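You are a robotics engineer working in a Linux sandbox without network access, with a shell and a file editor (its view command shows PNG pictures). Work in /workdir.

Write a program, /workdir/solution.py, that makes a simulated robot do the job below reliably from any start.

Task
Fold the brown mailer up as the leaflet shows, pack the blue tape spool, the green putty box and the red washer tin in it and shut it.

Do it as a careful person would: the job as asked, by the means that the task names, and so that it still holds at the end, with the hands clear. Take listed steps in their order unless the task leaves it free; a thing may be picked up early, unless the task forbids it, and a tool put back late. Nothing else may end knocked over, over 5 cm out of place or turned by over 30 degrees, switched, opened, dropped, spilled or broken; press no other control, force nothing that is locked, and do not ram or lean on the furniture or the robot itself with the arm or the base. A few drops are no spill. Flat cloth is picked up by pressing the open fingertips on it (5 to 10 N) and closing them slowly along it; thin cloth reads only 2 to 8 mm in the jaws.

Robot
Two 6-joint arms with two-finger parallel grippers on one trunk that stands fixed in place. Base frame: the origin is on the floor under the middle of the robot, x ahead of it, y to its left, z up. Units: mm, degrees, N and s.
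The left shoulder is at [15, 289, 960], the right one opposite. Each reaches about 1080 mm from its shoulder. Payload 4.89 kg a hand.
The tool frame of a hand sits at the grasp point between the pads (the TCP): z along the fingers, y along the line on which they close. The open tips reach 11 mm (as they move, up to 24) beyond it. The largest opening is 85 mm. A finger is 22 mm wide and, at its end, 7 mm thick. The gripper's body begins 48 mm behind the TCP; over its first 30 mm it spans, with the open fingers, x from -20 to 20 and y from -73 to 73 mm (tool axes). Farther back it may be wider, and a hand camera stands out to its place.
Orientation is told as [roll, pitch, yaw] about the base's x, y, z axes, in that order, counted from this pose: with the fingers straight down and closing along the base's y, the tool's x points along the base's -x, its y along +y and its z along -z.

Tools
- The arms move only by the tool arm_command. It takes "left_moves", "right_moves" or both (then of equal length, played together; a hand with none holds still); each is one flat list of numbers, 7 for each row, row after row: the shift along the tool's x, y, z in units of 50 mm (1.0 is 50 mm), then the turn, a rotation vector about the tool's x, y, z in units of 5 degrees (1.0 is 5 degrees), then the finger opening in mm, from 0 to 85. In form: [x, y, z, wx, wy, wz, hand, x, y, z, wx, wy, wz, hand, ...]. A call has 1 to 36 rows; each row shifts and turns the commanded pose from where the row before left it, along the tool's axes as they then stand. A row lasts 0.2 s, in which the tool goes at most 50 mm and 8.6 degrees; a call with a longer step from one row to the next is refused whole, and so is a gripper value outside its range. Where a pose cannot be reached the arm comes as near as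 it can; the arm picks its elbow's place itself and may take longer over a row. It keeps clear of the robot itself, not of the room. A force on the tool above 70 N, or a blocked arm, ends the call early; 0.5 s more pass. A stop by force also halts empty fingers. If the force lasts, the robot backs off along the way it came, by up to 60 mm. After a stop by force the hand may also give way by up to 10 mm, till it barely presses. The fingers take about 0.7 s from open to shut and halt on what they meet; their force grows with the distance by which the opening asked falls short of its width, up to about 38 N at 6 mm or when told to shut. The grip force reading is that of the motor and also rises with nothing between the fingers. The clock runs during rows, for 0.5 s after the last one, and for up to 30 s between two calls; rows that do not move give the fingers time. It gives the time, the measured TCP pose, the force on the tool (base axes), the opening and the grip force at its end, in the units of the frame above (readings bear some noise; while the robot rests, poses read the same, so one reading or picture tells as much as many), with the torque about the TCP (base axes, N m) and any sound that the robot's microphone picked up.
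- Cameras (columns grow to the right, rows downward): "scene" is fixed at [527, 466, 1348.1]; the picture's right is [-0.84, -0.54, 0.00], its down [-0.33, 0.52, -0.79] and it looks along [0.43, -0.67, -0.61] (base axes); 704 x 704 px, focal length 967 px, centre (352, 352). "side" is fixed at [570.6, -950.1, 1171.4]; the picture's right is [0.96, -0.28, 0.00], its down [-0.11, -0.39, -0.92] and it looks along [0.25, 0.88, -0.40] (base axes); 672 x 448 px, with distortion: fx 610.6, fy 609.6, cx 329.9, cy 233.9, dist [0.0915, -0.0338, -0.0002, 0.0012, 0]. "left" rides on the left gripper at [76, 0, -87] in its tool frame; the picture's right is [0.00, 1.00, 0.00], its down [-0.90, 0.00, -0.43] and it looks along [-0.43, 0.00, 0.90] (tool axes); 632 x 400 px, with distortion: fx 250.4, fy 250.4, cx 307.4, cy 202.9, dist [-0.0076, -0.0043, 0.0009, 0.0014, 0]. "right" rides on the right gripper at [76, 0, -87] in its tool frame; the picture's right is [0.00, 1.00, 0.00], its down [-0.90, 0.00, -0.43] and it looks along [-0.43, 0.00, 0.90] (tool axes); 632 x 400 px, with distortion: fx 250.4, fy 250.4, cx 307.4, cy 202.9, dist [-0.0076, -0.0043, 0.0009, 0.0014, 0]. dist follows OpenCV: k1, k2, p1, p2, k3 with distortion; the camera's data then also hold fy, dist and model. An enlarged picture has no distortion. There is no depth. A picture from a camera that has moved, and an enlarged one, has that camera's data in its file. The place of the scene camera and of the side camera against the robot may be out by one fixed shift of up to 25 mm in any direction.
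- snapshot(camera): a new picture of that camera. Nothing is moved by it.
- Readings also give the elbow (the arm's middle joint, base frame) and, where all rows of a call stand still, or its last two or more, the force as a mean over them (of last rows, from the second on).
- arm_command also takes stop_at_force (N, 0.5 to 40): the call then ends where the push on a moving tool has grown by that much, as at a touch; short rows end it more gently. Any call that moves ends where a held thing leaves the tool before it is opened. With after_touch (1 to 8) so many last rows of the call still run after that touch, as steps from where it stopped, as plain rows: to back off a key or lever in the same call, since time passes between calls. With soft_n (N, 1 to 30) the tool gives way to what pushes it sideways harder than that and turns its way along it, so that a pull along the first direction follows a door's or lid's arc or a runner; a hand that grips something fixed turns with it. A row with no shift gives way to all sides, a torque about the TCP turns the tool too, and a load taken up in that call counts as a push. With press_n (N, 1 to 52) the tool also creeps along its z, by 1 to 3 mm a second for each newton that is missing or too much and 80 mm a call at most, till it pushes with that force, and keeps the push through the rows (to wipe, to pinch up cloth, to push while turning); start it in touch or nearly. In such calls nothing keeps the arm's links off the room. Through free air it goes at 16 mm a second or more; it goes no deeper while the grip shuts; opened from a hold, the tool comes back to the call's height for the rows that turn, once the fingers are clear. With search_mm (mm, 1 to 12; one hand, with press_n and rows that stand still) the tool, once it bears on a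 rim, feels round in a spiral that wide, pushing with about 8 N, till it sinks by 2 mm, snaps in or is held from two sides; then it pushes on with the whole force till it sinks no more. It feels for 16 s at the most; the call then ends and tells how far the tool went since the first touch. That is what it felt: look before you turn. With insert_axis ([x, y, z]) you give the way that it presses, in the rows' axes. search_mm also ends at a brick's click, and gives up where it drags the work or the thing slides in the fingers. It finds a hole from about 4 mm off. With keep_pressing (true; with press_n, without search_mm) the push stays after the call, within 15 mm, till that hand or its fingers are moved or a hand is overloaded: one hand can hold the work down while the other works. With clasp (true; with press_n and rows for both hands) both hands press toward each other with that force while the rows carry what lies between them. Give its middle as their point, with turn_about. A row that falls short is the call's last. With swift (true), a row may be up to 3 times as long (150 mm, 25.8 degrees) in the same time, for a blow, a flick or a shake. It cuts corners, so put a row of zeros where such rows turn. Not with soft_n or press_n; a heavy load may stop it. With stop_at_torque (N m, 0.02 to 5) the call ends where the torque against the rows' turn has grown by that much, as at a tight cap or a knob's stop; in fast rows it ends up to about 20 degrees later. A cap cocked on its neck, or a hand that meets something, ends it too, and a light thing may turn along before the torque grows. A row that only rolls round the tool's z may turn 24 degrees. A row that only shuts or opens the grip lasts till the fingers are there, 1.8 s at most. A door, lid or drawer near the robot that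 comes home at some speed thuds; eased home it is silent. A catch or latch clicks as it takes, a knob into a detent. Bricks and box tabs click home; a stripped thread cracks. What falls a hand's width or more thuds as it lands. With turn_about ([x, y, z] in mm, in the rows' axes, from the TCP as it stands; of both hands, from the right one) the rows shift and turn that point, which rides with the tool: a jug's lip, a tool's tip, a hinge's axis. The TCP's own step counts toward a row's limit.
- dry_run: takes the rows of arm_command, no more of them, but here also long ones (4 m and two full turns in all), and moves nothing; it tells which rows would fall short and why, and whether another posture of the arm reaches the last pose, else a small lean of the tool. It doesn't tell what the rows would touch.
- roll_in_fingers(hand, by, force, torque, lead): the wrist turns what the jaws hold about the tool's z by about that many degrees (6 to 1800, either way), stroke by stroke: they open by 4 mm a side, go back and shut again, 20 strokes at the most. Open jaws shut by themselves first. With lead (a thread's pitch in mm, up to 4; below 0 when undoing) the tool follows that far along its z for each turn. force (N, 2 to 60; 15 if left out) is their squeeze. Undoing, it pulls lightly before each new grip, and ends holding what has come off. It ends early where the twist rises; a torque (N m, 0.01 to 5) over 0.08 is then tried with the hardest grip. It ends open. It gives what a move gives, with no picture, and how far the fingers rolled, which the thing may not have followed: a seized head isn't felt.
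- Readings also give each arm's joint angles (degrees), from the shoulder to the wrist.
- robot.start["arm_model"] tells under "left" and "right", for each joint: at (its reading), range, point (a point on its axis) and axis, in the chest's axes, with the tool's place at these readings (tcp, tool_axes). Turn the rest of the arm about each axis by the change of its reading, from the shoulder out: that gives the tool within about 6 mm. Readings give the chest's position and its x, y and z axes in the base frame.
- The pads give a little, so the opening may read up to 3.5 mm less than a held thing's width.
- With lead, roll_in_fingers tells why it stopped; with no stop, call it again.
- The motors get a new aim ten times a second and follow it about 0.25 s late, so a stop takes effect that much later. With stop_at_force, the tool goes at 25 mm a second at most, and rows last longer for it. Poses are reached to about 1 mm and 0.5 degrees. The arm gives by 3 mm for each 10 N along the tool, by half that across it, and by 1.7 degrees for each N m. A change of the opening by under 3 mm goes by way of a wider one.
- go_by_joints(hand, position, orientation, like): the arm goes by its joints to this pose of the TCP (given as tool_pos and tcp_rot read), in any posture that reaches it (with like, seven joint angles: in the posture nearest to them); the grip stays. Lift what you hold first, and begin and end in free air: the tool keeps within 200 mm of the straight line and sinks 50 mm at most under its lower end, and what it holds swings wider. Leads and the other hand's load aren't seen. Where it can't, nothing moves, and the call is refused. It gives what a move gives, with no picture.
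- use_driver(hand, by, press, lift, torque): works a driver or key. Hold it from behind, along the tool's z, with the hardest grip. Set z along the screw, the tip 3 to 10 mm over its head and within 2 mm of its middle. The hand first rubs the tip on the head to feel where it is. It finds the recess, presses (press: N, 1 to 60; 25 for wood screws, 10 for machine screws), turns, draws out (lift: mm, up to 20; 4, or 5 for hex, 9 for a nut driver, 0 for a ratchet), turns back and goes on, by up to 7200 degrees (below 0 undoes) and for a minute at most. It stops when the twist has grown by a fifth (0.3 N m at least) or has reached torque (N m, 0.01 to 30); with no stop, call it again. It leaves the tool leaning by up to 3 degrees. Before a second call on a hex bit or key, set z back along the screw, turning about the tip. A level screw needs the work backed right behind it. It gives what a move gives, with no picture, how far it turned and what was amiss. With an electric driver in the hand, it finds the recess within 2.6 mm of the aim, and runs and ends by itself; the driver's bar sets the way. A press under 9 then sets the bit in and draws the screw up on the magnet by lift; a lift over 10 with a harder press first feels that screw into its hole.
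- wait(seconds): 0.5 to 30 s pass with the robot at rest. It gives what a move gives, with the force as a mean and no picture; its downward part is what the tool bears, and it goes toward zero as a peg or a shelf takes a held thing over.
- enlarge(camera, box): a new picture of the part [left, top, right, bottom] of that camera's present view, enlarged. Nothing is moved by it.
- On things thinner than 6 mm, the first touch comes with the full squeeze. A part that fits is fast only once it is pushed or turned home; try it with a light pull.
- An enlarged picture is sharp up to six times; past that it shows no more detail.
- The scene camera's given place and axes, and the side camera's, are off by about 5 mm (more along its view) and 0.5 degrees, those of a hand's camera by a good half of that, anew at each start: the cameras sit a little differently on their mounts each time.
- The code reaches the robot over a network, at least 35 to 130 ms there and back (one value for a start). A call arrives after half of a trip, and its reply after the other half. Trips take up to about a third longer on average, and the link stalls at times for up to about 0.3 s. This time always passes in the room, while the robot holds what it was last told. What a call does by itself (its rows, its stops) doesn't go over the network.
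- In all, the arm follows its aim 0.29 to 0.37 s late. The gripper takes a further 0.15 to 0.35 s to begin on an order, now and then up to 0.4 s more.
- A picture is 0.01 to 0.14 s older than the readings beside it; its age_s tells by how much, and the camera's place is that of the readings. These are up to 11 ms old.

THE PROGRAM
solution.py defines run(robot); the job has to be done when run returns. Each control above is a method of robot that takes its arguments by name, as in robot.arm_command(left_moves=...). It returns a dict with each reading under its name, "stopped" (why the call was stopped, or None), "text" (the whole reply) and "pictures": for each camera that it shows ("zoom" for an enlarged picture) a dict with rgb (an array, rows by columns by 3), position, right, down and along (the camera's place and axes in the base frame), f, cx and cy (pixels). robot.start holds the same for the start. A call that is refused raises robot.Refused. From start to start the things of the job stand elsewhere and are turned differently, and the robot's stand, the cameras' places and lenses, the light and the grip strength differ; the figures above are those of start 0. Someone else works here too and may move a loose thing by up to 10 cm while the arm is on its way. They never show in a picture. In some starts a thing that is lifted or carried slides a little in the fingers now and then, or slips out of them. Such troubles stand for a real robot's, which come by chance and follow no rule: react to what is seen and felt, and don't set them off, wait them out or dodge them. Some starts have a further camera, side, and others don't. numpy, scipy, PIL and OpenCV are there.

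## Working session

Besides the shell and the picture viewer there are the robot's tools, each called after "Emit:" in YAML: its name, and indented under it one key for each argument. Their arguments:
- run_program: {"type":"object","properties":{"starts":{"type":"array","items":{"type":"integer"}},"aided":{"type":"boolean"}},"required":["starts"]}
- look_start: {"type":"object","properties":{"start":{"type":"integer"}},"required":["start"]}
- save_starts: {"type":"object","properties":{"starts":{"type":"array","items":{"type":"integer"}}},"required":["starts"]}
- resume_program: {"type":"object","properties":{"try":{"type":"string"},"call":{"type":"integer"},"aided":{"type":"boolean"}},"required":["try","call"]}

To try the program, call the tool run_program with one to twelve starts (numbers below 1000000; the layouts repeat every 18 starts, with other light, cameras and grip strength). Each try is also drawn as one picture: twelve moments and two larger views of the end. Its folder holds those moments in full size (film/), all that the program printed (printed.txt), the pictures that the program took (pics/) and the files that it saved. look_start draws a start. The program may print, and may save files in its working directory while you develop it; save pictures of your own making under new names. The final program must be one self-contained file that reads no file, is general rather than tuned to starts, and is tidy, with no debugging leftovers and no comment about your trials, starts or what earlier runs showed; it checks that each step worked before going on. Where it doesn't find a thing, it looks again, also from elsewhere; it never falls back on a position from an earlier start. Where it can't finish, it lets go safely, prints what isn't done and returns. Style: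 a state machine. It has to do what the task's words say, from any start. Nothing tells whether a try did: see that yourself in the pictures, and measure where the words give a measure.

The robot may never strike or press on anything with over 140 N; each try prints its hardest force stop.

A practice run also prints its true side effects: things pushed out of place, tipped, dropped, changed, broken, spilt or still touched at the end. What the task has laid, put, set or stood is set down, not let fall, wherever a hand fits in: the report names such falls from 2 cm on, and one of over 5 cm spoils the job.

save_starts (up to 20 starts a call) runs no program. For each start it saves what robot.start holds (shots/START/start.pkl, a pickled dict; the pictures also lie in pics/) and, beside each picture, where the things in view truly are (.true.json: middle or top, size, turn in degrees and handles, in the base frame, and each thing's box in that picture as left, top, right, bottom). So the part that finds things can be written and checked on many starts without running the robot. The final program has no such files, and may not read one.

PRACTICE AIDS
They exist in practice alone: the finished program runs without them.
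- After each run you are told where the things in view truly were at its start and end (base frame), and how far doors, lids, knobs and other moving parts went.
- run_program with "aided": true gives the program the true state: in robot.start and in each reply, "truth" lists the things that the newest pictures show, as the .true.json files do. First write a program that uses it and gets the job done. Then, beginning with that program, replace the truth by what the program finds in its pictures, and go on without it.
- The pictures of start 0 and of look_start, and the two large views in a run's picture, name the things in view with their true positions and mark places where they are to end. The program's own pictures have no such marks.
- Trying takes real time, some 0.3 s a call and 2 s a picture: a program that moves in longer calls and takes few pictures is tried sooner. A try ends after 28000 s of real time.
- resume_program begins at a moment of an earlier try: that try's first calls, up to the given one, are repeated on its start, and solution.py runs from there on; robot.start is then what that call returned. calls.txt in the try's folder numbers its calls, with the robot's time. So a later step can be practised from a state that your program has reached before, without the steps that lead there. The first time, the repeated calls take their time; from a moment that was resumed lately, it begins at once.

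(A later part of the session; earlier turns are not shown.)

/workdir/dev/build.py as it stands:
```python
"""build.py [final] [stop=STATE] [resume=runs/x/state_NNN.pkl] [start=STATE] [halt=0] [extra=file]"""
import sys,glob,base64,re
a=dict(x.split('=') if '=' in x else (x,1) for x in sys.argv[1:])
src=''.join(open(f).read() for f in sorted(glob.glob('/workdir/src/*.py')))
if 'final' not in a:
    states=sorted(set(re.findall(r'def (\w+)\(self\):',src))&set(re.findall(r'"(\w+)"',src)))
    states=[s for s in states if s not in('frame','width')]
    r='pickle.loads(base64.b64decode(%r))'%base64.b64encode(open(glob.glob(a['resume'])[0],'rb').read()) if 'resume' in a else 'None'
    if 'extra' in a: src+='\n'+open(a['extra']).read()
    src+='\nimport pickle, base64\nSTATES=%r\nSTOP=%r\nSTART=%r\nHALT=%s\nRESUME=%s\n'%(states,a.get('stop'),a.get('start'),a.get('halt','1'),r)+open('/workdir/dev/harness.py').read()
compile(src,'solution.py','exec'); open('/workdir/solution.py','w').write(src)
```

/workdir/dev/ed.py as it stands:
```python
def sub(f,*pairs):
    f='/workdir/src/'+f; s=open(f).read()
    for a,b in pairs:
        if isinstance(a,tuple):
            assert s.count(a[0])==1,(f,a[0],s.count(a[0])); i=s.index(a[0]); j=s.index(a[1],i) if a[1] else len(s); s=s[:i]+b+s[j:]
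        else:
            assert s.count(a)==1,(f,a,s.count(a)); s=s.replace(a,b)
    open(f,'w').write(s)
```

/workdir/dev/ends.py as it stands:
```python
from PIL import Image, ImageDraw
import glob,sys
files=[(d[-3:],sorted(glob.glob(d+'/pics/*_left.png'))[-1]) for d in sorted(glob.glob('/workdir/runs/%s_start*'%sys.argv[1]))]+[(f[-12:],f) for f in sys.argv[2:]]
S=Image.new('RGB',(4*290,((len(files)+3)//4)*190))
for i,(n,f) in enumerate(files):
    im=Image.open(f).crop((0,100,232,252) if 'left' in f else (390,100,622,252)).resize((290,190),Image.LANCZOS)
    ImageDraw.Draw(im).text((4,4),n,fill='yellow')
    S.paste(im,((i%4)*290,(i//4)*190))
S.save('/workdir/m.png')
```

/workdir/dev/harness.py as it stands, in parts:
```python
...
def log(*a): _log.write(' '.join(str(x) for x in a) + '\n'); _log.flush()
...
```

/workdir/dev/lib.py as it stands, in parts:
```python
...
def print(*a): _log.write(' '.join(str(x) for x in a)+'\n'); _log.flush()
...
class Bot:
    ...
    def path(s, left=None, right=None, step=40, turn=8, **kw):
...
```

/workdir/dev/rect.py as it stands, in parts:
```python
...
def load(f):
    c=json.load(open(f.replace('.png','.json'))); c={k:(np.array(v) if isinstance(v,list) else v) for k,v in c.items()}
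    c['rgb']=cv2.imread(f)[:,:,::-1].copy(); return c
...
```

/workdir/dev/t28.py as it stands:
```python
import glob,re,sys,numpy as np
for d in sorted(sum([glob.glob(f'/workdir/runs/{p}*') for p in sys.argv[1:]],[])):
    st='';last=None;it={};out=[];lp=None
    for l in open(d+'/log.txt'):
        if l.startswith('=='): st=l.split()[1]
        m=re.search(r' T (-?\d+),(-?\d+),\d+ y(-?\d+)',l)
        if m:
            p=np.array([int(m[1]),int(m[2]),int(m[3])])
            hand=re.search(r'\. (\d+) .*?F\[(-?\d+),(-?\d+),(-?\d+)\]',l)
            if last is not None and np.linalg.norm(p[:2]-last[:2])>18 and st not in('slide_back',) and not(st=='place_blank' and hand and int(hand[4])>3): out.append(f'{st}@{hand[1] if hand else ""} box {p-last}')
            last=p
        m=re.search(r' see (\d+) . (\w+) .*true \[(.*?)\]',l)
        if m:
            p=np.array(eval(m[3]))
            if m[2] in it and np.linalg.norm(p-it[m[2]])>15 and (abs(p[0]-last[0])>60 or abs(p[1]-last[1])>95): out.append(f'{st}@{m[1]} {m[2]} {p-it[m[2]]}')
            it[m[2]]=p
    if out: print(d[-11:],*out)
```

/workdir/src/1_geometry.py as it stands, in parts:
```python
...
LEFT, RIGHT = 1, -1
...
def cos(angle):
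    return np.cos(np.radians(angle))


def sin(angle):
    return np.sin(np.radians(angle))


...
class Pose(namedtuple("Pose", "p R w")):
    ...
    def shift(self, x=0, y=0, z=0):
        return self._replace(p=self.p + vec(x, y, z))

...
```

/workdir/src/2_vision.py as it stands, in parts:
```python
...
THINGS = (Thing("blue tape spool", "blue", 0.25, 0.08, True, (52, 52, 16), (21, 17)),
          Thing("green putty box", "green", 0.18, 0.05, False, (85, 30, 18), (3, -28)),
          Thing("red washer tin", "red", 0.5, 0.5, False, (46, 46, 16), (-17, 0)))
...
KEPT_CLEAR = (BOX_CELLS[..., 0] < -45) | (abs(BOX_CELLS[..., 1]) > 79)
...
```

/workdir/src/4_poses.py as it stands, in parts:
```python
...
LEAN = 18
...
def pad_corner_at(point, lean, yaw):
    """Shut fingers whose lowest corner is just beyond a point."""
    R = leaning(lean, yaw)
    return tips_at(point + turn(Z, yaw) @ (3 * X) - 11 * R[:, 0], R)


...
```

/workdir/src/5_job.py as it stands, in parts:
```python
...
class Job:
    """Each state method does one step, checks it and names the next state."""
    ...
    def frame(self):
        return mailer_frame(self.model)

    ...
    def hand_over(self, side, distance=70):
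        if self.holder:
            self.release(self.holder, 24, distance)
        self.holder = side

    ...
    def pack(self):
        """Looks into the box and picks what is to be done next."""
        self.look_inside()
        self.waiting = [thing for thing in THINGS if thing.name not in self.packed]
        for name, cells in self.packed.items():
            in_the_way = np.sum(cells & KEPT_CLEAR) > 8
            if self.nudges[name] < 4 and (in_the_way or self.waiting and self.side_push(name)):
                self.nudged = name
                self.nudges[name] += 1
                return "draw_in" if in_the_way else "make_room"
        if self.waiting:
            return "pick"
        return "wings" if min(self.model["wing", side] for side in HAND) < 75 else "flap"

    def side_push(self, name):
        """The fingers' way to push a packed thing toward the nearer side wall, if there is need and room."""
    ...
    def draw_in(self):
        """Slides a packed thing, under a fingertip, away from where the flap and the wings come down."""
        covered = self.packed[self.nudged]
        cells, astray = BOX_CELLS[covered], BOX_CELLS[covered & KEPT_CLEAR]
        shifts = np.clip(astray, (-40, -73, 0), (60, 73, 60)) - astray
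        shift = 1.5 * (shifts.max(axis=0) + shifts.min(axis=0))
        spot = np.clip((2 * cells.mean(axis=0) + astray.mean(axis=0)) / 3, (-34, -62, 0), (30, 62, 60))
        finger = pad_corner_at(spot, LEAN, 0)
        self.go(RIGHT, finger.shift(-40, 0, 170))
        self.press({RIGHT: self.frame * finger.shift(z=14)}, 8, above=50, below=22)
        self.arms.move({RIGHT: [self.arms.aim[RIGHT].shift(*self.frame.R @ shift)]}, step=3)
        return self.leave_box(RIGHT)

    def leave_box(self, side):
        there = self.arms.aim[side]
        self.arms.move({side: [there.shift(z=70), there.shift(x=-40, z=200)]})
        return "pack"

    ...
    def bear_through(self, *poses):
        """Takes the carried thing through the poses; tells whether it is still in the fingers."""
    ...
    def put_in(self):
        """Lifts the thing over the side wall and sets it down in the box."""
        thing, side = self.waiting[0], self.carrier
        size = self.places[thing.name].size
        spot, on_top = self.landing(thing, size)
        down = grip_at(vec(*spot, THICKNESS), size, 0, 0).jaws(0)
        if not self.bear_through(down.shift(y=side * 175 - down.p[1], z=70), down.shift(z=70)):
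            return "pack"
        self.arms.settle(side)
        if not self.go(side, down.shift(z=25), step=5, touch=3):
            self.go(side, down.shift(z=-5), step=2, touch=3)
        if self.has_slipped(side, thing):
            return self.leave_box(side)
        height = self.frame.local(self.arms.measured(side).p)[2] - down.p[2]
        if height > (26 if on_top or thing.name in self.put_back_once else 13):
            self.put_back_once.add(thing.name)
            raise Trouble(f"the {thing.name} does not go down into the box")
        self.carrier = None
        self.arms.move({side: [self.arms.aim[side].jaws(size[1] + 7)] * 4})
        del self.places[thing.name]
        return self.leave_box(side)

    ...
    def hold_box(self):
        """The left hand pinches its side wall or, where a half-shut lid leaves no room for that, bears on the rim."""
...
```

```bash
cd /workdir; python3 dev/t28.py 063 | cut -c1-250; for d in runs/063*; do echo $d $(grep -c "^== carry" $d/log.txt) $(grep "^== end" $d/log.txt | cut -c1-110); done; awk '/^== pack/{f=1} /^== wings/{f=0} f' runs/063_start214/log.txt | grep -E "^==| items|TROUBLE|!" | sed -E 's/ T [0-9]+,.*(!|$)/ /' | cut -c1-120; python3 dev/ends.py 063
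```

```text
63_start213 pick@278 red [-141.   42.    0.]
63_start214 pick@295 red [-178.   65.    0.]
63_start216 pick@267 red [-177.   71.    0.]
63_start217 pick@187 blue [-72.  37.   0.] pick@273 red [-79.  20.   0.]
runs/063_start205 3 == end 315 655.6 T 680,-172,721 y-1 t0 bw91 fw83 liw94 lwt85 l91 rwt86 tf88 edge 570.1 table 719.708696284493
runs/063_start212 3 == end 395 768.5 T 685,-165,721 y1 t0 bw91 fw83 liw97 llw94 lwt82 l88 riw97 rwt82 tf90 edge 570.1 table 719.70
runs/063_start213 3 == end 359 673.7 T 692,-168,721 y0 t0 bw91 fw83 l90 riw94 rwt85 tf89 edge 620.1 table 719.908696284493 mounts
runs/063_start214 4 == end 405 743.9 T 776,-165,721 y0 t0 bw91 fw84 liw97 lwt82 l90 tf89 edge 670.1 table 719.608696284493 mounts
runs/063_start215 3 == end 321 649.0 T 688,-163,721 y-1 t0 bw91 fw83 lwt86 l90 riw95 rwt84 tf89 edge 520.0 table 719.808696284493
runs/063_start216 3 == end 348 642.2 T 688,-169,721 y-1 t0 bw91 fw83 liw94 lwt85 l91 riw95 rwt84 tf88 edge 620.0 table 719.7086962
runs/063_start217 3 == end 366 680.6 T 687,-167,721 y0 t0 bw91 fw83 liw95 lwt84 l91 tf88 edge 620.0 table 719.808696284493 mounts
runs/063_start218 3 == end 321 619.4 T 675,-161,721 y1 t0 bw91 fw83 liw94 lwt85 l91 rwt86 tf88 edge 570.0 table 719.808696284493 m
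== pack call 138 t 313.7 
 items ('blue', [149, 384, 8], 0) ('green', [216, -230, 9], 0) ('red', [293, 220, 8], 0)
== pick call 144 t 321.7 
== carry call 153 t 333.6 
== put_in call 159 t 342.1 
  . 163 l[765,-152,749] F[0,0,1] w51.4 g41 
== pack call 165 t 356.7 
 items ('blue', [26, 14, 11], 0) ('green', [216, -230, 9], 0) ('red', [292, 221, 8], 0)
== make_room call 171 t 364.7 
== pack call 176 t 376.4 
 items ('blue', [28, 43, 11], 0) ('green', [216, -230, 9], 0) ('red', [293, 221, 8], 0)
== pick call 182 t 383.7 
== carry call 191 t 395.7 
== put_in call 197 t 404.9 
  . 201 r[742,-197,756] F[0,0,1] w30.1 g41 
== pack call 203 t 418.6 
 items ('blue', [27, 43, 11], 0) ('green', [-2, -31, 12], 0) ('red', [293, 220, 8], 0)
== draw_in call 209 t 427.5 
  . 212 r[735,-195,767] F[0,0,1] w0.0 g30 
== pack call 215 t 439.3 
 items ('blue', [37, 43, 11], 0) ('green', [7, -31, 12], 0) ('red', [293, 220, 8], 0)
== draw_in call 221 t 446.4 
  . 224 r[744,-198,767] F[1,0,1] w0.1 g33 
== pack call 227 t 458.5 
 items ('blue', [37, 43, 11], 0) ('green', [8, -31, 12], 0) ('red', [286, 218, 8], 0)
== draw_in call 233 t 465.9 
  . 236 r[755,-196,767] F[0,1,0] w0.1 g30 
== pack call 239 t 477.2 
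 items ('blue', [38, 43, 11], 0) ('green', [10, -30, 12], 0) ('red', [278, 216, 8], 0)
== draw_in call 245 t 485.1 
  . 248 r[763,-194,767] F[0,0,0] w0.1 g33 
== pack call 251 t 496.1 
 items ('blue', [37, 44, 11], 0) ('green', [9, -30, 12], 0) ('red', [268, 213, 8], 0)
== pick call 257 t 504.1 
  . 289 l[1037,55,761] F[1,0,2] w0.1 g33 
== pick call 292 t 521.9 
== carry call 301 t 532.5 
== put_in call 307 t 539.5 
  . 311 l[766,-156,765] F[0,0,0] w45.7 g40 
TROUBLE put_in the red washer tin does not go down into the box
== recover call 311 t 548.6 
  . 313 l[858,118,746] F[-1,0,0] w45.7 g41 
== pack call 315 t 560.8 
 items ('blue', [27, 43, 11], 0) ('green', [-2, -31, 12], 0) ('red', [81, 279, 8], 0)
== pick call 321 t 567.2 
== carry call 330 t 577.8 
== put_in call 336 t 584.6 
  . 340 l[769,-189,766] F[1,-1,0] w45.5 g41 
== pack call 342 t 597.6 
 items ('blue', [27, 43, 11], 0) ('green', [-2, -30, 12], 0) ('red', [-13, -24, 29], 0)
== pack call 368 t 665.0 
 items ('blue', [20, 43, 11], 0) ('green', [-9, -31, 12], 0) ('red', [-20, -24, 29], 0)
== flap call 374 t 674.3 
== shut call 385 t 703.0 
== end 405 743.9 
```

View /workdir/m.png

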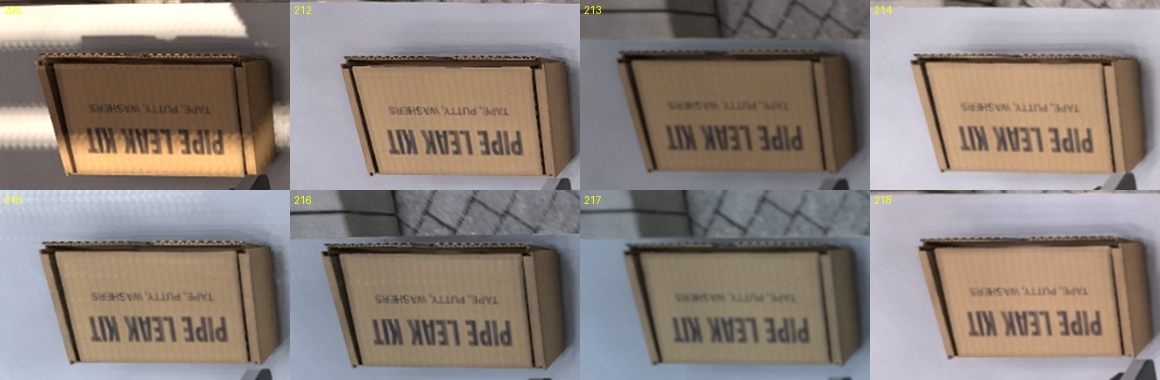

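```bash
cd /workdir; cat > /tmp/t.py <<'E'
import glob,re,numpy as np,pickle,sys
sys.path.insert(0,'dev')
def rel(T,n):
    m=T['brown mailer'];a=np.radians(m['yaw']+90);d=np.subtract(T[n]['centre'],m['centre'])
    return np.round([d[0]*np.cos(a)+d[1]*np.sin(a),-d[0]*np.sin(a)+d[1]*np.cos(a)]).astype(int).tolist()
N=['blue tape spool','green putty box','red washer tin']
first={n:[] for n in N}
for d in sorted(glob.glob('runs/05[0-9]*')+glob.glob('runs/06[03]*')):
    try: L=open(d+'/log.txt').read().split('\n')
    except: continue
    prev='';st='';last=None;got=set()
    for l in L:
        if l.startswith('=='): prev,st=st,l.split()[1]
        m=re.match(r' fit (\d+) lr',l)
        if m and st=='pack':
            try: T=pickle.load(open(d+'/fit_%03d.pkl'%int(m[1]),'rb'))[-1]
            except Exception as e: continue
            if not all(n in T for n in N): continue
            r=[rel(T,n) for n in N]; b=T['brown mailer']['centre']
            if prev=='draw_in': print(d[5:],[(n[0],a,c) for n,a,c in zip(N,last[0],r) if abs(a[0])<60 and abs(a[1])<90],'box',np.subtract(b,last[1])[:2])
            if prev=='put_in':
                for n,a in zip(N,r):
                    if n not in got and abs(a[0])<60 and abs(a[1])<90: got.add(n); first[n].append(a)
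            last=(r,b)
for n in N: a=np.array(first[n]); print(n,len(a),np.percentile(a,[0,5,25,50,75,95,100],axis=0).T.tolist())
E
python3 /tmp/t.py
```

```text
050_start71 [('b', [26, 39], [26, 39]), ('g', [5, -58], [5, -58]), ('r', [-19, -5], [-18, -5])] box [3. 6.]
051_start71 [('b', [25, 43], [25, 43]), ('g', [-1, -55], [-1, -55]), ('r', [-22, 1], [-4, 1])] box [0. 0.]
051_start80 [('b', [21, 42], [21, 42]), ('g', [-5, -30], [-4, -30])] box [11.  1.]
051_start80 [('b', [21, 42], [20, 43]), ('g', [-4, -30], [-5, -30])] box [10.  0.]
051_start80 [('b', [20, 43], [20, 42]), ('g', [-5, -30], [-4, -30])] box [8. 1.]
057_start102 [('b', [21, 43], [21, 43]), ('g', [0, -57], [0, -57]), ('r', [-22, -5], [-3, -5])] box [0. 0.]
057_start106 [('b', [24, 42], [24, 43]), ('g', [5, -58], [5, -58]), ('r', [-21, -4], [-21, -3])] box [3. 5.]
057_start106 [('b', [24, 42], [24, 42]), ('g', [5, -58], [5, -58]), ('r', [-23, -4], [-4, -5])] box [0. 0.]
057_start106 [('b', [24, 42], [24, 43]), ('g', [5, -58], [5, -58]), ('r', [-4, -5], [-4, -4])] box [3. 6.]
057_start106 [('b', [24, 43], [24, 43]), ('g', [5, -58], [5, -58]), ('r', [-4, -4], [-4, -4])] box [0. 0.]
058_start109 [('b', [22, 39], [22, 39]), ('g', [0, -56], [0, -56]), ('r', [-22, -3], [-4, -4])] box [0. 0.]
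063_start212 [('b', [22, 41], [21, 41]), ('g', [0, -56], [-1, -56]), ('r', [-24, -3], [-4, -3])] box [1. 0.]
063_start214 [('b', [26, 43], [27, 43]), ('g', [-2, -30], [-3, -30])] box [9. 0.]
063_start214 [('b', [27, 43], [26, 44]), ('g', [-3, -30], [-3, -30])] box [10.  0.]
063_start214 [('b', [26, 44], [27, 44]), ('g', [-3, -30], [-3, -30])] box [10.  1.]
063_start214 [('b', [27, 44], [27, 44]), ('g', [-3, -30], [-3, -30])] box [10.  1.]
063_start217 [('b', [24, 41], [24, 41]), ('g', [-2, -54], [-2, -54]), ('r', [-22, 0], [-6, 0])] box [0. 0.]
blue tape spool 48 [[18.0, 20.0, 21.0, 23.0, 24.0, 25.0, 27.0], [14.0, 14.0, 16.0, 16.0, 17.0, 18.0, 19.0]]
green putty box 48 [[-5.0, -1.65, 0.0, 1.0, 2.0, 4.0, 6.0], [-32.0, -32.0, -31.0, -30.0, -30.0, -28.0, -26.0]]
red washer tin 48 [[-24.0, -21.0, -20.0, -18.0, -17.0, -13.0, 19.0], [-24.0, -20.65, -4.0, -2.0, 0.0, 1.0, 2.0]]
```

```bash
cd /workdir; cat > /tmp/e.py <<'E'
from ed import sub
sub('2_vision.py',('(85, 30, 18), (3, -28))','(85, 30, 18), (4, -28))'))
sub('5_job.py',
('''            in_the_way = np.sum(cells & KEPT_CLEAR) > 8
            if self.nudges[name] < 4 and (in_the_way or self.waiting and self.side_push(name)):
                self.nudged = name
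                self.nudges[name] += 1
                return "draw_in" if in_the_way else "make_room"
''','''            needs = {"make_room": self.waiting and self.side_push(name), "draw_in": np.sum(cells & KEPT_CLEAR) > 8}
            for nudge, needed in needs.items():
                if needed and self.nudges[name, nudge] < 3:
                    self.nudged = name
                    self.nudges[name, nudge] += 1
                    return nudge
'''),
('''        """Slides a packed thing, under a fingertip, away from where the flap and the wings come down."""
''','''        """Slides a packed thing out of the flap's and wings' way; the left hand holds the box if there is room."""
'''),
('''        finger = pad_corner_at(spot, LEAN, 0)
''','''        finger = pad_corner_at(spot, LEAN, 0)
        if spot[1] < -45:
            self.hold_box()
'''),
('''shift(*self.frame.R @ shift)]}, step=3)
        return self.leave_box(RIGHT)
''','''shift(*self.frame.R @ shift)]}, step=3)
        self.hand_over(None)
        return self.leave_box(RIGHT)
'''),
('''        if not self.bear_through(down.shift(y=side * 175 - down.p[1], z=70), down.shift(z=70)):
''','''        above = down.shift(z=70)
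        if not self.bear_through(above.shift(-10, side * 175 - down.p[1]), above.shift(-10), above):
'''),
)
E
cd dev; PYTHONPATH=.:$PYTHONPATH python3 /tmp/e.py; cd ..; awk 'length>120' src/*.py
cat > dev/x_slot.py <<'E'
THINGS = (THINGS[0], THINGS[1]._replace(slot=(-4, -28)), THINGS[2])
_landing = Job.landing
Job.landing = lambda self, thing, size: (thing.slot, False) if thing.colour == 'green' else _landing(self, thing, size)
E
python3 dev/build.py halt=0 extra=dev/x_slot.py; cat dev/x_f.py
```

```text
_done = Counter()
def _kind(): return int(round(JOB.robot.start['left_tool_pos'][0] * 10)) % 3
_laf = lid_and_flap
def lid_and_flap(lid, flap, opening):
    if not _done['l'] and (_kind() == 1 and lid > 64 or _kind() == 2 and flap > 100):
        _done['l'] = 1; raise Trouble("injected in shut")
    if _kind() == 0 and not _done['l']:
        if lid > 67: _done['l'] = 1
        return _laf(lid, 50, 56)
    return _laf(lid, flap, opening)
```

Emit:
run_program:
  starts: [214,219,220]
  aided: true

```text
start 214: the program ran to its end; ended at 667 s after 360 calls; force stops 0; side effects: none; picture: runs/064_start214/film.png
truly, at the start (base frame, mm): brown mailer middle [755.0, -100.0, 721.0], turned -92.0 degrees; blue tape spool middle [899.0, 216.0, 728.0], turned -74.0 degrees; brown mailer inside top [759.0, -100.0, 723.0], turned -92.0 degrees; green putty box middle [960.0, -399.0, 729.0], turned 78.0 degrees; red washer tin middle [1042.0, 51.0, 728.0], turned -102.0 degrees; brown mailer left front ear middle [677.0, 16.0, 721.0], turned to -0.0 degrees (shut 90.0, open 0.0); brown mailer right front ear middle [670.0, -211.0, 721.0], turned to -0.0 degrees (shut 90.0, open 0.0); brown mailer left inner wall middle [760.0, 86.0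, 721.0], turned to 0.0 degrees (shut 90.0, open 0.0); brown mailer left wall top middle [760.0, 55.0, 721.0], turned to 0.0 degrees (shut 90.0, open 0.0); brown mailer left outer wall middle [759.0, 22.0, 721.0], turned to -0.0 degrees (shut 90.0, open 0.0); brown mailer right inner wall middle [750.0, -287.0, 721.0], turned to 0.0 degrees (shut 90.0, open 0.0); brown mailer right wall top middle [751.0, -255.0, 721.0], turned to 0.0 degrees (shut 90.0, open 0.0); brown mailer right outer wall middle [752.0, -223.0, 721.0], turned to -0.0 degrees (shut 90.0, open 0.0); brown mailer front wall middle [672.0, -98.0, 721.0], turned to -0.0 degrees (shut 90.0, open 0.0); brown mailer left back ear middle [840.0, 11.0, 721.0], turned to 0.0 degrees (shut 90.0, open 0.0); yellow screen middle [837.0, 355.0, 741.0], turned -90.0 degrees
truly, at the end (base frame, mm): brown mailer middle [734.0, -162.0, 721.0], turned -89.0 degrees; blue tape spool middle [758.0, -119.0, 731.0], turned -63.0 degrees; brown mailer inside top [738.0, -162.0, 723.0], turned -89.0 degrees; green putty box middle [742.0, -218.0, 732.0], turned 11.0 degrees; red washer tin middle [715.0, -163.0, 731.0], turned -81.0 degrees; brown mailer right wall top middle [735.0, -252.0, 780.0], turned to 87.9 degrees (shut 90.0, open 0.0); brown mailer left wall top middle [733.0, -71.0, 780.0], turned to 85.1 degrees (shut 90.0, open 0.0); brown mailer right outer wall middle [735.0, -255.0, 751.0], turned to 89.5 degrees (shut 90.0, open 0.0); brown mailer right lid wing middle [735.0, -243.0, 756.0], turned to 90.9 degrees (shut 90.0, open 0.0); brown mailer right front ear middle [701.0, -252.0, 752.0], turned to 89.7 degrees (shut 90.0, open 0.0); brown mailer right inner wall middle [735.0, -248.0, 751.0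], turned to 91.4 degrees (shut 90.0, open 0.0); brown mailer left outer wall middle [733.0, -68.0, 751.0], turned to 89.5 degrees (shut 90.0, open 0.0); brown mailer left lid wing middle [734.0, -79.0, 756.0], turned to 89.0 degrees (shut 90.0, open 0.0); brown mailer left front ear middle [699.0, -72.0, 752.0], turned to 89.5 degrees (shut 90.0, open 0.0); brown mailer right back ear middle [764.0, -252.0, 749.0], turned to 89.5 degrees (shut 90.0, open 0.0); brown mailer left inner wall middle [733.0, -75.0, 752.0], turned to 94.2 degrees (shut 90.0, open 0.0)
truly, parts that move: brown mailer left front ear turns from 90 (shut) to 0 (open) degrees: -0 at the start, -0 to 155.6 on the way, 89.5 at the end; brown mailer right front ear turns from 90 (shut) to 0 (open) degrees: -0 at the start, -0 to 156.8 on the way, 89.7 at the end; brown mailer left inner wall turns from 90 (shut) to 0 (open) degrees: 0 at the start, 0 to 108.2 on the way, 94.2 at the end; brown mailer left wall top turns from 90 (shut) to 0 (open) degrees: 0 at the start, -0.1 to 99 on the way, 85.1 at the end; brown mailer left outer wall turns from 90 (shut) to 0 (open) degrees: -0 at the start, -0 to 90.3 on the way, 89.5 at the end; brown mailer right inner wall turns from 90 (shut) to 0 (open) degrees: 0 at the start, 0 to 100.5 on the way, 91.4 at the end; brown mailer right wall top turns from 90 (shut) to 0 (open) degrees: 0 at the start, -0.2 to 96.3 on the way, 87.9 at the end; brown mailer right outer wall turns from 90 (shut) to 0 (open) degrees: -0 at the start, -0 to 90.4 on the way, 89.5 at the end
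The mailer is folded, packed and shut.

start 219: the program ran to its end; ended at 662 s after 339 calls; force stops 0; side effects: none; picture: runs/064_start219/film.png
truly, at the start (base frame, mm): brown mailer middle [719.0, -122.0, 721.0], turned -104.0 degrees; blue tape spool middle [941.0, 37.0, 728.0], turned 142.0 degrees; brown mailer inside top [723.0, -123.0, 723.0], turned -104.0 degrees; green putty box middle [966.0, -466.0, 729.0], turned 41.0 degrees; red washer tin middle [1007.0, -96.0, 728.0], turned -175.0 degrees; brown mailer left front ear middle [666.0, 7.0, 721.0], turned to -0.0 degrees (shut 90.0, open 0.0); brown mailer right inner wall middle [676.0, -304.0, 721.0], turned to 0.0 degrees (shut 90.0, open 0.0); brown mailer right wall top middle [683.0, -273.0, 721.0], turned to 0.0 degrees (shut 90.0, open 0.0); brown mailer right outer wall middle [691.0, -241.0, 721.0], turned to -0.0 degrees (shut 90.0, open 0.0); brown mailer left inner wall middle [763.0, 59.0, 721.0], turned to 0.0 degrees (shut 90.0, open 0.0); brown mailer left wall top middle [755.0, 28.0, 721.0], turned to 0.0 degrees (shut 90.0, open 0.0); brown mailer front wall middle [639.0, -103.0, 721.0], turned to -0.0 degrees (shut 90.0, open 0.0); brown mailer left outer wall middle [748.0, -3.0, 721.0], turned to -0.0 degrees (shut 90.0, open 0.0); brown mailer right back ear middle [772.0, -252.0, 721.0], turned to 0.0 degrees (shut 90.0, open 0.0); brown mailer right front ear middle [613.0, -213.0, 721.0], turned to -0.0 degrees (shut 90.0, open 0.0); brown mailer right lid wing middle [856.0, -261.0, 721.0], turned to 0.0 degrees (shut 90.0, open 0.0)
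truly, at the end (base frame, mm): brown mailer middle [692.0, -166.0, 721.0], turned -90.0 degrees; blue tape spool middle [717.0, -121.0, 731.0], turned 166.0 degrees; brown mailer inside top [696.0, -166.0, 723.0], turned -90.0 degrees; green putty box middle [701.0, -222.0, 732.0], turned 4.0 degrees; red washer tin middle [674.0, -166.0, 731.0], turned 168.0 degrees; brown mailer right wall top middle [693.0, -256.0, 780.0], turned to 87.5 degrees (shut 90.0, open 0.0); brown mailer left wall top middle [692.0, -76.0, 780.0], turned to 85.5 degrees (shut 90.0, open 0.0); brown mailer right outer wall middle [693.0, -259.0, 751.0], turned to 89.5 degrees (shut 90.0, open 0.0); brown mailer right lid wing middle [693.0, -247.0, 756.0], turned to 92.1 degrees (shut 90.0, open 0.0); brown mailer left outer wall middle [692.0, -72.0, 751.0], turned to 89.5 degrees (shut 90.0, open 0.0); brown mailer right front ear middle [659.0, -256.0, 752.0], turned to 89.4 degrees (shut 90.0, open 0.0); brown mailer right inner wall middle [693.0, -252.0, 751.0], turned to 91.8 degrees (shut 90.0, open 0.0); brown mailer left lid wing middle [692.0, -84.0, 756.0], turned to 89.9 degrees (shut 90.0, open 0.0); brown mailer left front ear middle [658.0, -76.0, 752.0], turned to 89.4 degrees (shut 90.0, open 0.0); brown mailer left inner wall middle [692.0, -79.0, 752.0], turned to 93.7 degrees (shut 90.0, open 0.0); brown mailer right back ear middle [722.0, -256.0, 749.0], turned to 89.5 degrees (shut 90.0, open 0.0)
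truly, parts that move: brown mailer left front ear turns from 90 (shut) to 0 (open) degrees: -0 at the start, -0 to 154.6 on the way, 89.4 at the end; brown mailer right inner wall turns from 90 (shut) to 0 (open) degrees: 0 at the start, 0 to 109.6 on the way, 91.8 at the end; brown mailer right wall top turns from 90 (shut) to 0 (open) degrees: 0 at the start, -0.2 to 99 on the way, 87.5 at the end; brown mailer right outer wall turns from 90 (shut) to 0 (open) degrees: -0 at the start, -0 to 90.4 on the way, 89.5 at the end; brown mailer left inner wall turns from 90 (shut) to 0 (open) degrees: 0 at the start, 0 to 109.4 on the way, 93.7 at the end; brown mailer left wall top turns from 90 (shut) to 0 (open) degrees: 0 at the start, -0.1 to 99.3 on the way, 85.5 at the end; brown mailer front wall turns from 90 (shut) to 0 (open) degrees: -0 at the start, -0.1 to 89.2 on the way, 83.4 at the end; brown mailer left outer wall turns from 90 (shut) to 0 (open) degrees: -0 at the start, -0 to 90.4 on the way, 89.5 at the end
The mailer is folded, packed and shut.

start 220: the program ran to its end; ended at 575 s after 271 calls; force stops 0; side effects: none; picture: runs/064_start220/film.png
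truly, at the start (base frame, mm): brown mailer middle [705.0, -67.0, 721.0], turned -86.0 degrees; blue tape spool middle [995.0, 132.0, 728.0], turned -52.0 degrees; brown mailer inside top [709.0, -67.0, 723.0], turned -86.0 degrees; green putty box middle [914.0, -307.0, 729.0], turned 158.0 degrees; red washer tin middle [815.0, 152.0, 728.0], turned -103.0 degrees; brown mailer left inner wall middle [690.0, 119.0, 721.0], turned to 0.0 degrees (shut 90.0, open 0.0); brown mailer left wall top middle [693.0, 87.0, 721.0], turned to 0.0 degrees (shut 90.0, open 0.0); yellow screen middle [787.0, 405.0, 741.0], turned -90.0 degrees; brown mailer left outer wall middle [695.0, 55.0, 721.0], turned to -0.0 degrees (shut 90.0, open 0.0); brown mailer left front ear middle [615.0, 40.0, 721.0], turned to -0.0 degrees (shut 90.0, open 0.0); brown mailer left back ear middle [777.0, 52.0, 721.0], turned to 0.0 degrees (shut 90.0, open 0.0); yellow screen middle [845.0, 405.0, 741.0], turned -90.0 degrees; screen board middle [845.0, 405.0, 729.0], turned -90.0 degrees; brown mailer right inner wall middle [719.0, -253.0, 721.0], turned to 0.0 degrees (shut 90.0, open 0.0); red nozzle middle [730.0, 516.0, 731.0], turned -90.0 degrees; yellow screen middle [903.0, 405.0, 741.0], turned -90.0 degrees
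truly, at the end (base frame, mm): brown mailer middle [759.0, -160.0, 721.0], turned -80.0 degrees; blue tape spool middle [995.0, 132.0, 728.0], turned -52.0 degrees; brown mailer inside top [763.0, -159.0, 723.0], turned -80.0 degrees; green putty box middle [914.0, -307.0, 729.0], turned 158.0 degrees; red washer tin middle [815.0, 152.0, 728.0], turned -103.0 degrees; brown mailer left lid wing middle [801.0, -48.0, 832.0], turned to 0.9 degrees (shut 90.0, open 0.0); brown mailer right lid wing middle [836.0, -252.0, 832.0], turned to 0.7 degrees (shut 90.0, open 0.0); brown mailer right front ear middle [722.0, -258.0, 758.0], turned to 89.0 degrees (shut 90.0, open 0.0); brown mailer tuck flap middle [823.0, -149.0, 909.0], turned to 0.0 degrees (shut 90.0, open 0.0); brown mailer left front ear middle [692.0, -80.0, 758.0], turned to 89.1 degrees (shut 90.0, open 0.0); brown mailer right inner wall middle [790.0, -344.0, 722.0], turned to 0.1 degrees (shut 90.0, open 0.0); brown mailer left inner wall middle [728.0, 24.0, 722.0], turned to 0.0 degrees (shut 90.0, open 0.0); brown mailer right wall top middle [785.0, -313.0, 722.0], turned to -0.1 degrees (shut 90.0, open 0.0); brown mailer left wall top middle [733.0, -7.0, 722.0], turned to -0.1 degrees (shut 90.0, open 0.0); brown mailer left back ear middle [776.0, -65.0, 751.0], turned to 87.6 degrees (shut 90.0, open 0.0); brown mailer right back ear middle [806.0, -245.0, 751.0], turned to 87.1 degrees (shut 90.0, open 0.0)
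truly, parts that move: brown mailer left inner wall turns from 90 (shut) to 0 (open) degrees: 0 at the start, 0 to 0.2 on the way, 0 at the end; brown mailer left wall top turns from 90 (shut) to 0 (open) degrees: 0 at the start, -0.3 to 0.4 on the way, -0.1 at the end; brown mailer left outer wall turns from 90 (shut) to 0 (open) degrees: -0 at the start, -0 to 1 on the way, 0 at the end; brown mailer left front ear turns from 90 (shut) to 0 (open) degrees: -0 at the start, -0 to 151.8 on the way, 89.1 at the end; brown mailer left back ear turns from 90 (shut) to 0 (open) degrees: 0 at the start, -24.6 to 149.3 on the way, 87.6 at the end; brown mailer right inner wall turns from 90 (shut) to 0 (open) degrees: 0 at the start, 0 to 0.2 on the way, 0.1 at the end; brown mailer right wall top turns from 90 (shut) to 0 (open) degrees: 0 at the start, -0.2 to 0 on the way, -0.1 at the end; brown mailer right back ear turns from 90 (shut) to 0 (open) degrees: 0 at the start, -37.9 to 152.2 on the way, 87.1 at the end
left_wall: the side wall's tabs do not click
left_wall: the side wall's tabs do not click
left_wall: the side wall's tabs do not click
Not done: the step 'left_wall' and all after it, so the mailer is not shut. Packed: nothing.
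```

```bash
cd /workdir; grep -E "^==|TROUBLE" runs/064_start220/log.txt | cut -c1-140; awk '/^== left_wall/{n++} n==1' runs/064_start220/log.txt | head -16 | cut -c1-190;  awk '/^== left_wall/{n++} n==2' runs/064_start220/log.txt | head -18 | cut -c1-190; echo; awk '/^== left_wall/{n++} n==1' runs/064_start214/log.txt | head -12 | cut -c1-190
```

```text
== survey call 0 t 0.0 T 705,-67,721 y4 t0 
== feel_edge call 3 t 1.9 T 705,-67,721 y4 t0 
== place_blank call 8 t 23.2 T 705,-67,721 y4 t0 
== place_blank call 17 t 37.8 T 664,-141,722 y1 t0 
== place_blank call 26 t 50.3 T 649,-150,722 y0 t0 
== calibrate call 26 t 50.3 T 649,-150,722 y0 t0 
== take_floor call 45 t 79.0 T 649,-150,722 y0 t0 
== back_wall call 50 t 92.7 T 649,-150,722 y0 t0 
== front_wall call 61 t 131.0 T 654,-150,722 y0 t0 bw90 lbe-25 rbe-19
== slide_back call 64 t 140.4 T 655,-151,722 y0 t0 bw84 fw89 lbe-25 rbe-19
== right_ears call 65 t 142.2 T 700,-166,722 y0 t0 bw84 fw89 lbe-25 rbe-19
== left_ears call 77 t 178.7 T 701,-166,722 y0 t0 bw82 fw89 lbe-24
== left_wall call 93 t 226.8 T 700,-166,722 y0 t1 bw84 fw88
TROUBLE left_wall the side wall's tabs do not click
== recover call 146 t 329.6 T 701,-167,721 y0 t0 bw86 fw89 lbe86 lfe86
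== left_wall call 153 t 340.1 T 722,-166,721 y3 t0 bw85 fw52 lbe86 lfe86
TROUBLE left_wall the side wall's tabs do not click
== recover call 205 t 447.5 T 720,-166,722 y3 t0 bw88 fw89
== left_wall call 212 t 457.7 T 742,-164,721 y6 t0 bw86 fw52
TROUBLE left_wall the side wall's tabs do not click
== recover call 264 t 563.5 T 738,-163,721 y7 t0 bw88 fw89
== end 271 574.3 T 759,-160,721 y10 t0 bw86 fw52 edge 620.2 table 719.808696284493 mounts [-0.7 -0.1  0.6  0.1 -0.1  0.1 -0.5  0.2  1.6 -0. 
== left_wall call 93 t 226.8 T 700,-166,722 y0 t1 bw84 fw88
  . 94 l[813,-64,843] F[-1,0,0] w0.0 g23 T 700,-166,722 y0 t1 bw84 fw88
  . 95 l[783,-64,846] F[0,0,0] w0.0 g23 T 700,-166,722 y0 t0 bw91 fw88
  . 96 l[795,45,845] F[-1,0,0] w0.0 g23 T 700,-166,722 y0 t1 bw90 fw88
  . 97 l[703,103,753] F[0,0,0] w0.0 g23 T 700,-166,722 y0 t0 bw90 fw89
  . 98 r[645,-222,779] F[0,0,2] w7.9 T 704,-172,726 y2 t5 bw86 fw76
  . 99 l[701,48,754] F[0,0,1] w0.0 g23 T 700,-174,726 y0 t5 bw86 fw84
  . 100 l[701,51,758] F[0,0,0] w0.0 g23 r[646,-212,773] F[1,-2,4] w2.7 g26 T 701,-167,722 y0 t1 bw86 fw89
  . 101 l[700,-48,839] F[0,0,0] w0.0 g24 T 701,-167,722 y0 t0 bw86 fw89
  . 102 l[701,-81,781] F[1,0,0] w46.1 T 701,-167,722 y0 t0 bw86 fw89
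  . 103 l[701,-83,772] F[0,-1,0] w40.1 T 701,-167,722 y0 t0 bw86 fw89
  . 104 l[701,-84,765] F[0,0,-1] w36.4 T 701,-167,722 y0 t0 bw86 fw89
  . 105 l[700,-81,754] F[0,1,-1] w31.8 T 701,-167,722 y0 t0 bw86 fw89
  . 106 l[701,-79,756] F[-1,0,0] w28.3 T 701,-167,722 y0 t0 bw86 fw89
  . 107 l[701,-78,759] F[0,0,0] w24.2 T 701,-167,722 y0 t0 bw86 fw89
  . 108 l[701,-76,761] F[0,0,0] w20.3 T 701,-167,722 y0 t0 bw86 fw89
== left_wall call 153 t 340.1 T 722,-166,721 y3 t0 bw85 fw52 lbe86 lfe86
  . 154 r[667,-212,860] F[0,0,0] w24.4 T 722,-166,721 y3 t0 bw85 fw52 lbe86 lfe86
  . 155 r[597,-249,819] F[0,0,-1] w24.4 T 722,-166,721 y3 t0 bw85 fw52 lbe86 lfe86
  . 156 r[640,-216,761] F[1,0,2] w2.9 g26 T 721,-166,721 y3 t0 bw85 fw53 lbe86 lfe86
  . 157 r[667,-215,772] F[0,1,2] w3.2 g27 T 720,-166,722 y3 t0 bw84 fw89 lbe86 lfe86
  . 158 l[827,-59,844] F[0,1,0] w0.0 g24 T 720,-166,722 y3 t0 bw84 fw89 lbe86 lfe86
  . 159 l[798,-61,843] F[0,0,0] w0.0 g25 T 720,-166,722 y3 t0 bw90 fw89 lbe86 lfe86
  . 160 l[803,50,844] F[0,0,1] w0.0 g25 T 720,-166,722 y3 t0 bw89 fw89 lbe86 lfe86
  . 161 l[715,-81,779] F[0,0,0] w46.0 T 721,-166,722 y3 t0 bw88 fw89
  . 162 l[716,-83,771] F[0,-1,0] w39.8 T 721,-166,722 y3 t0 bw88 fw89
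  . 163 l[716,-84,761] F[0,-1,0] w35.9 T 720,-166,721 y3 t0 bw88 fw89
  . 164 l[716,-81,752] F[1,0,-1] w32.0 T 720,-166,721 y3 t0 bw88 fw89
  . 165 l[716,-79,753] F[0,0,-1] w27.5 T 720,-166,722 y3 t0 bw88 fw89
  . 166 l[716,-77,756] F[0,0,0] w23.6 T 720,-166,721 y3 t0 bw88 fw89
  . 167 l[716,-76,758] F[1,1,0] w20.0 T 720,-166,722 y3 t0 bw88 fw89
  . 168 l[715,-74,760] F[0,0,0] w14.9 T 720,-166,722 y3 t0 bw88 fw89
  . 169 l[715,-73,760] F[0,0,0] w10.6 T 720,-166,721 y3 t0 bw88 fw89
  . 170 l[715,-73,760] F[0,0,0] w5.9 T 720,-166,722 y3 t0 bw88 fw89

== left_wall call 84 t 206.8 T 749,-165,722 y0 t0 bw84 fw89
  . 85 l[859,-66,845] F[0,0,0] w0.0 g33 T 749,-165,722 y0 t0 bw84 fw89
  . 86 l[829,-67,844] F[0,-1,0] w0.0 g33 T 749,-165,722 y0 t0 bw91 fw89
  . 87 l[840,44,846] F[0,0,0] w0.0 g33 T 749,-165,722 y0 t0 bw90 fw89
  . 88 l[746,103,755] F[0,0,0] w0.0 g33 T 749,-165,722 y0 t0 bw89 fw89
  . 89 r[692,-220,780] F[0,2,5] w3.5 g36 T 747,-169,739 y1 t11 bw88 fw89 row11
  . 90 l[746,48,755] F[1,1,0] w0.0 g33 T 747,-170,739 y1 t11 bw88 fw89 row11
  . 91 l[746,50,758] F[0,1,0] w0.0 g33 r[692,-210,771] F[-1,-1,4] w3.5 g36 T 747,-168,722 y0 t0 bw88 fw89 liw7 low14 lwt8
  . 92 l[746,-51,839] F[0,0,0] w0.0 g34 T 747,-168,722 y0 t0 bw88 fw89 liw5 low83 lwt6
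  . 93 l[746,-83,781] F[-1,0,3] w46.0 T 747,-168,721 y0 t0 bw88 fw89 liw14 lwt99
  . 94 l[745,-86,773] F[0,0,2] w40.1 T 747,-167,721 y0 t0 bw88 fw89 liw33 lwt99
  . 95 l[745,-86,766] F[-1,-1,2] w36.6 T 747,-167,721 y0 t0 bw88 fw89 liw48 lwt99
```

```bash
cd /workdir; awk '/^== left_ears/{f=1} /^== left_wall/{f=0} f' runs/064_start220/log.txt | cut -c1-170; cat dev/mont.py | head -20; ls runs/064_start220/film
```

```text
== left_ears call 77 t 178.7 T 701,-166,722 y0 t0 bw82 fw89 lbe-24
  . 78 r[645,-244,844] F[0,0,0] w24.2 T 701,-166,722 y0 t0 bw83 fw89 lbe-24
  . 79 r[645,-210,772] F[1,0,-1] w2.8 g26 T 700,-166,722 y0 t0 bw83 fw89 lbe-24
  . 80 r[645,-210,772] F[0,0,0] w2.8 g26 T 700,-166,722 y0 t0 bw83 fw89 lbe-24
  . 81 l[645,-91,836] F[1,0,0] w23.9 T 700,-166,722 y0 t1 bw83 fw88 lbe-24
  . 82 l[689,50,960] F[0,0,1] w85.0 T 700,-166,722 y0 t0 bw83 fw88 lbe-24
 fit 83 l q0.67 x=699.1 y=-166.4 yaw=-0.1 back=81.3 lid=1.2 err [-0.9 -0.4 -0.1]
  . 84 l[674,-91,762] F[0,1,0] w0.0 g25 T 700,-166,722 y0 t1 bw83 fw88 lbe-24 lfe152
  . 85 l[674,-91,762] F[0,1,-1] w0.0 g26 r[645,-210,772] F[0,-2,1] w3.3 g26 T 700,-166,722 y0 t1 bw83 fw88 lbe-24 lfe152
  . 86 l[669,-1,833] F[1,0,0] w0.0 g25 T 700,-166,722 y0 t0 bw83 fw89 lbe-24
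  . 87 l[727,-86,752] F[0,0,-1] w0.0 g26 T 701,-166,722 y-1 t1 bw86 fw88 lbe149
  . 88 l[727,-86,752] F[0,0,-1] w0.0 g25 r[646,-210,772] F[0,0,1] w2.6 g26 T 701,-166,722 y-1 t1 bw86 fw88 lbe149
  . 89 l[729,28,809] F[0,0,0] w0.0 g25 T 700,-166,722 y0 t0 bw84 fw89
  . 90 l[774,48,961] F[0,-1,0] w85.1 T 700,-166,722 y0 t0 bw84 fw89
  . 92 l[688,46,959] F[0,0,0] w85.1 T 700,-166,722 y0 t1 bw84 fw88
 fit 93 ll q0.73 x=699.2 y=-165.9 yaw=0.0 back=82.8 lid=2.2 lfe=72.4 lbe=74.3 err [-0.8  0.1  0. ]
import sys
from PIL import Image, ImageDraw
def mont(fs,cols,w,out='/workdir/m.png'):
    ims=[Image.open(f).convert('RGB') for f in fs]
    h=max(int(w*i.size[1]/i.size[0]) for i in ims)
    M=Image.new('RGB',(cols*w,h*((len(ims)+cols-1)//cols)))
    for k,(f,i) in enumerate(zip(fs,ims)):
        j=i.resize((w,int(w*i.size[1]/i.size[0])),Image.LANCZOS)
        ImageDraw.Draw(j).text((3,3),f.split('/')[-1],fill=(255,255,0))
        M.paste(j,((k%cols)*w,(k//cols)*h))
    M.save(out)
if __name__=='__main__': mont(sys.argv[3:],int(sys.argv[1]),int(sys.argv[2]))
00_0s.png
01_29s.png
02_53s.png
03_79s.png
04_107s.png
05_151s.png
06_192s.png
07_250s.png
08_308s.png
09_385s.png
10_475s.png
11_575s.png
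```

```bash
cd /workdir; cat > /tmp/t.py <<'E'
import glob,re,numpy as np
W=[];
for d in sorted(glob.glob('runs/05[0-9]*')+glob.glob('runs/06[0234]*')):
    try: L=open(d+'/log.txt').read().split('\n')
    except: continue
    st='';k=0
    for i,l in enumerate(L):
        if l.startswith('=='): st=l.split()[1];k=0;got=False
        h=re.findall(r'([lr])\[[^\]]*\] F\[[^\]]*\] w([\d.-]+)( g\d+)?',l)
        if h: k+=1
        if st in('left_wall','right_wall') and len(h)==2 and k>14 and not got:
            got=True; W.append((float([x[1] for x in h if x[0]==st[0]][0]),d[5:],st[0]))
        for x in h:
            w=float(x[1])
            if not x[2] and (st in('back_wall','front_wall','slide_back','right_ears','left_ears','flap','wings') and w<20 or st in('left_wall','right_wall') and x[0]!=st[0] and w<20 or st=='carry' and w<70): print(d[5:],st,k,l[:90])
W.sort(); print(W[:9],np.percentile([w[0] for w in W],[10,50,90]))
E
python3 /tmp/t.py; grep -h -A12 "^== draw_in" runs/064_start219/log.txt | head -14 | cut -c1-100
```

```text
064_start220 left_wall 5   . 98 r[645,-222,779] F[0,0,2] w7.9 T 704,-172,726 y2 t5 bw86 fw76
[(5.9, '064_start220', 'l'), (6.3, '064_start220', 'l'), (6.6, '064_start220', 'l'), (8.7, '051_start60', 'l'), (8.9, '062_start205', 'r'), (9.0, '050_start39', 'r'), (9.0, '050_start56', 'r'), (9.0, '050_start63', 'r'), (9.0, '051_start66', 'r')] [9.07 9.4  9.8 ]
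== draw_in call 231 t 451.3 T 702,-165,721 y-2 t0 bw86 fw86
  . 232 l[637,-72,873] F[0,0,0] w29.7 T 702,-165,721 y-2 t0 bw86 fw86
  . 233 l[640,-72,822] F[0,0,0] w29.7 T 702,-165,721 y-2 t0 bw86 fw86
  . 234 l[672,-75,781] F[0,1,0] w9.6 g44 T 702,-166,722 y-1 t0 bw86 fw86
  . 235 r[648,-215,932] F[-1,1,1] w0.0 g35 T 702,-166,722 y-1 t0 bw86 fw86
  . 236 r[691,-212,787] F[0,0,0] w0.0 g36 T 702,-166,722 y-1 t0 bw86 fw86
  . 237 r[691,-213,767] F[0,0,1] w0.0 g36 T 702,-166,722 y-1 t0 bw86 fw86 ! stopped in row 9 (right 
  . 238 r[691,-213,767] F[0,0,4] w0.0 g36 T 702,-166,721 y-1 t0 bw86 fw86
  . 239 r[711,-214,767] F[-3,-1,5] w0.0 g35 T 703,-166,722 y-1 t0 bw86 fw86
  . 240 l[628,-75,835] F[-1,0,-1] w24.4 T 703,-166,721 y-1 t0 bw86 fw86
  . 241 r[669,-219,965] F[0,0,-1] w0.0 g35 T 703,-166,721 y-1 t0 bw86 fw86
== pack call 241 t 471.7 T 703,-166,721 y-1 t0 bw86 fw86
 items ('blue', [26, 43, 11], 0) ('green', [12, -52, 12], 0) ('red', [303, 77, 8], 0)
```

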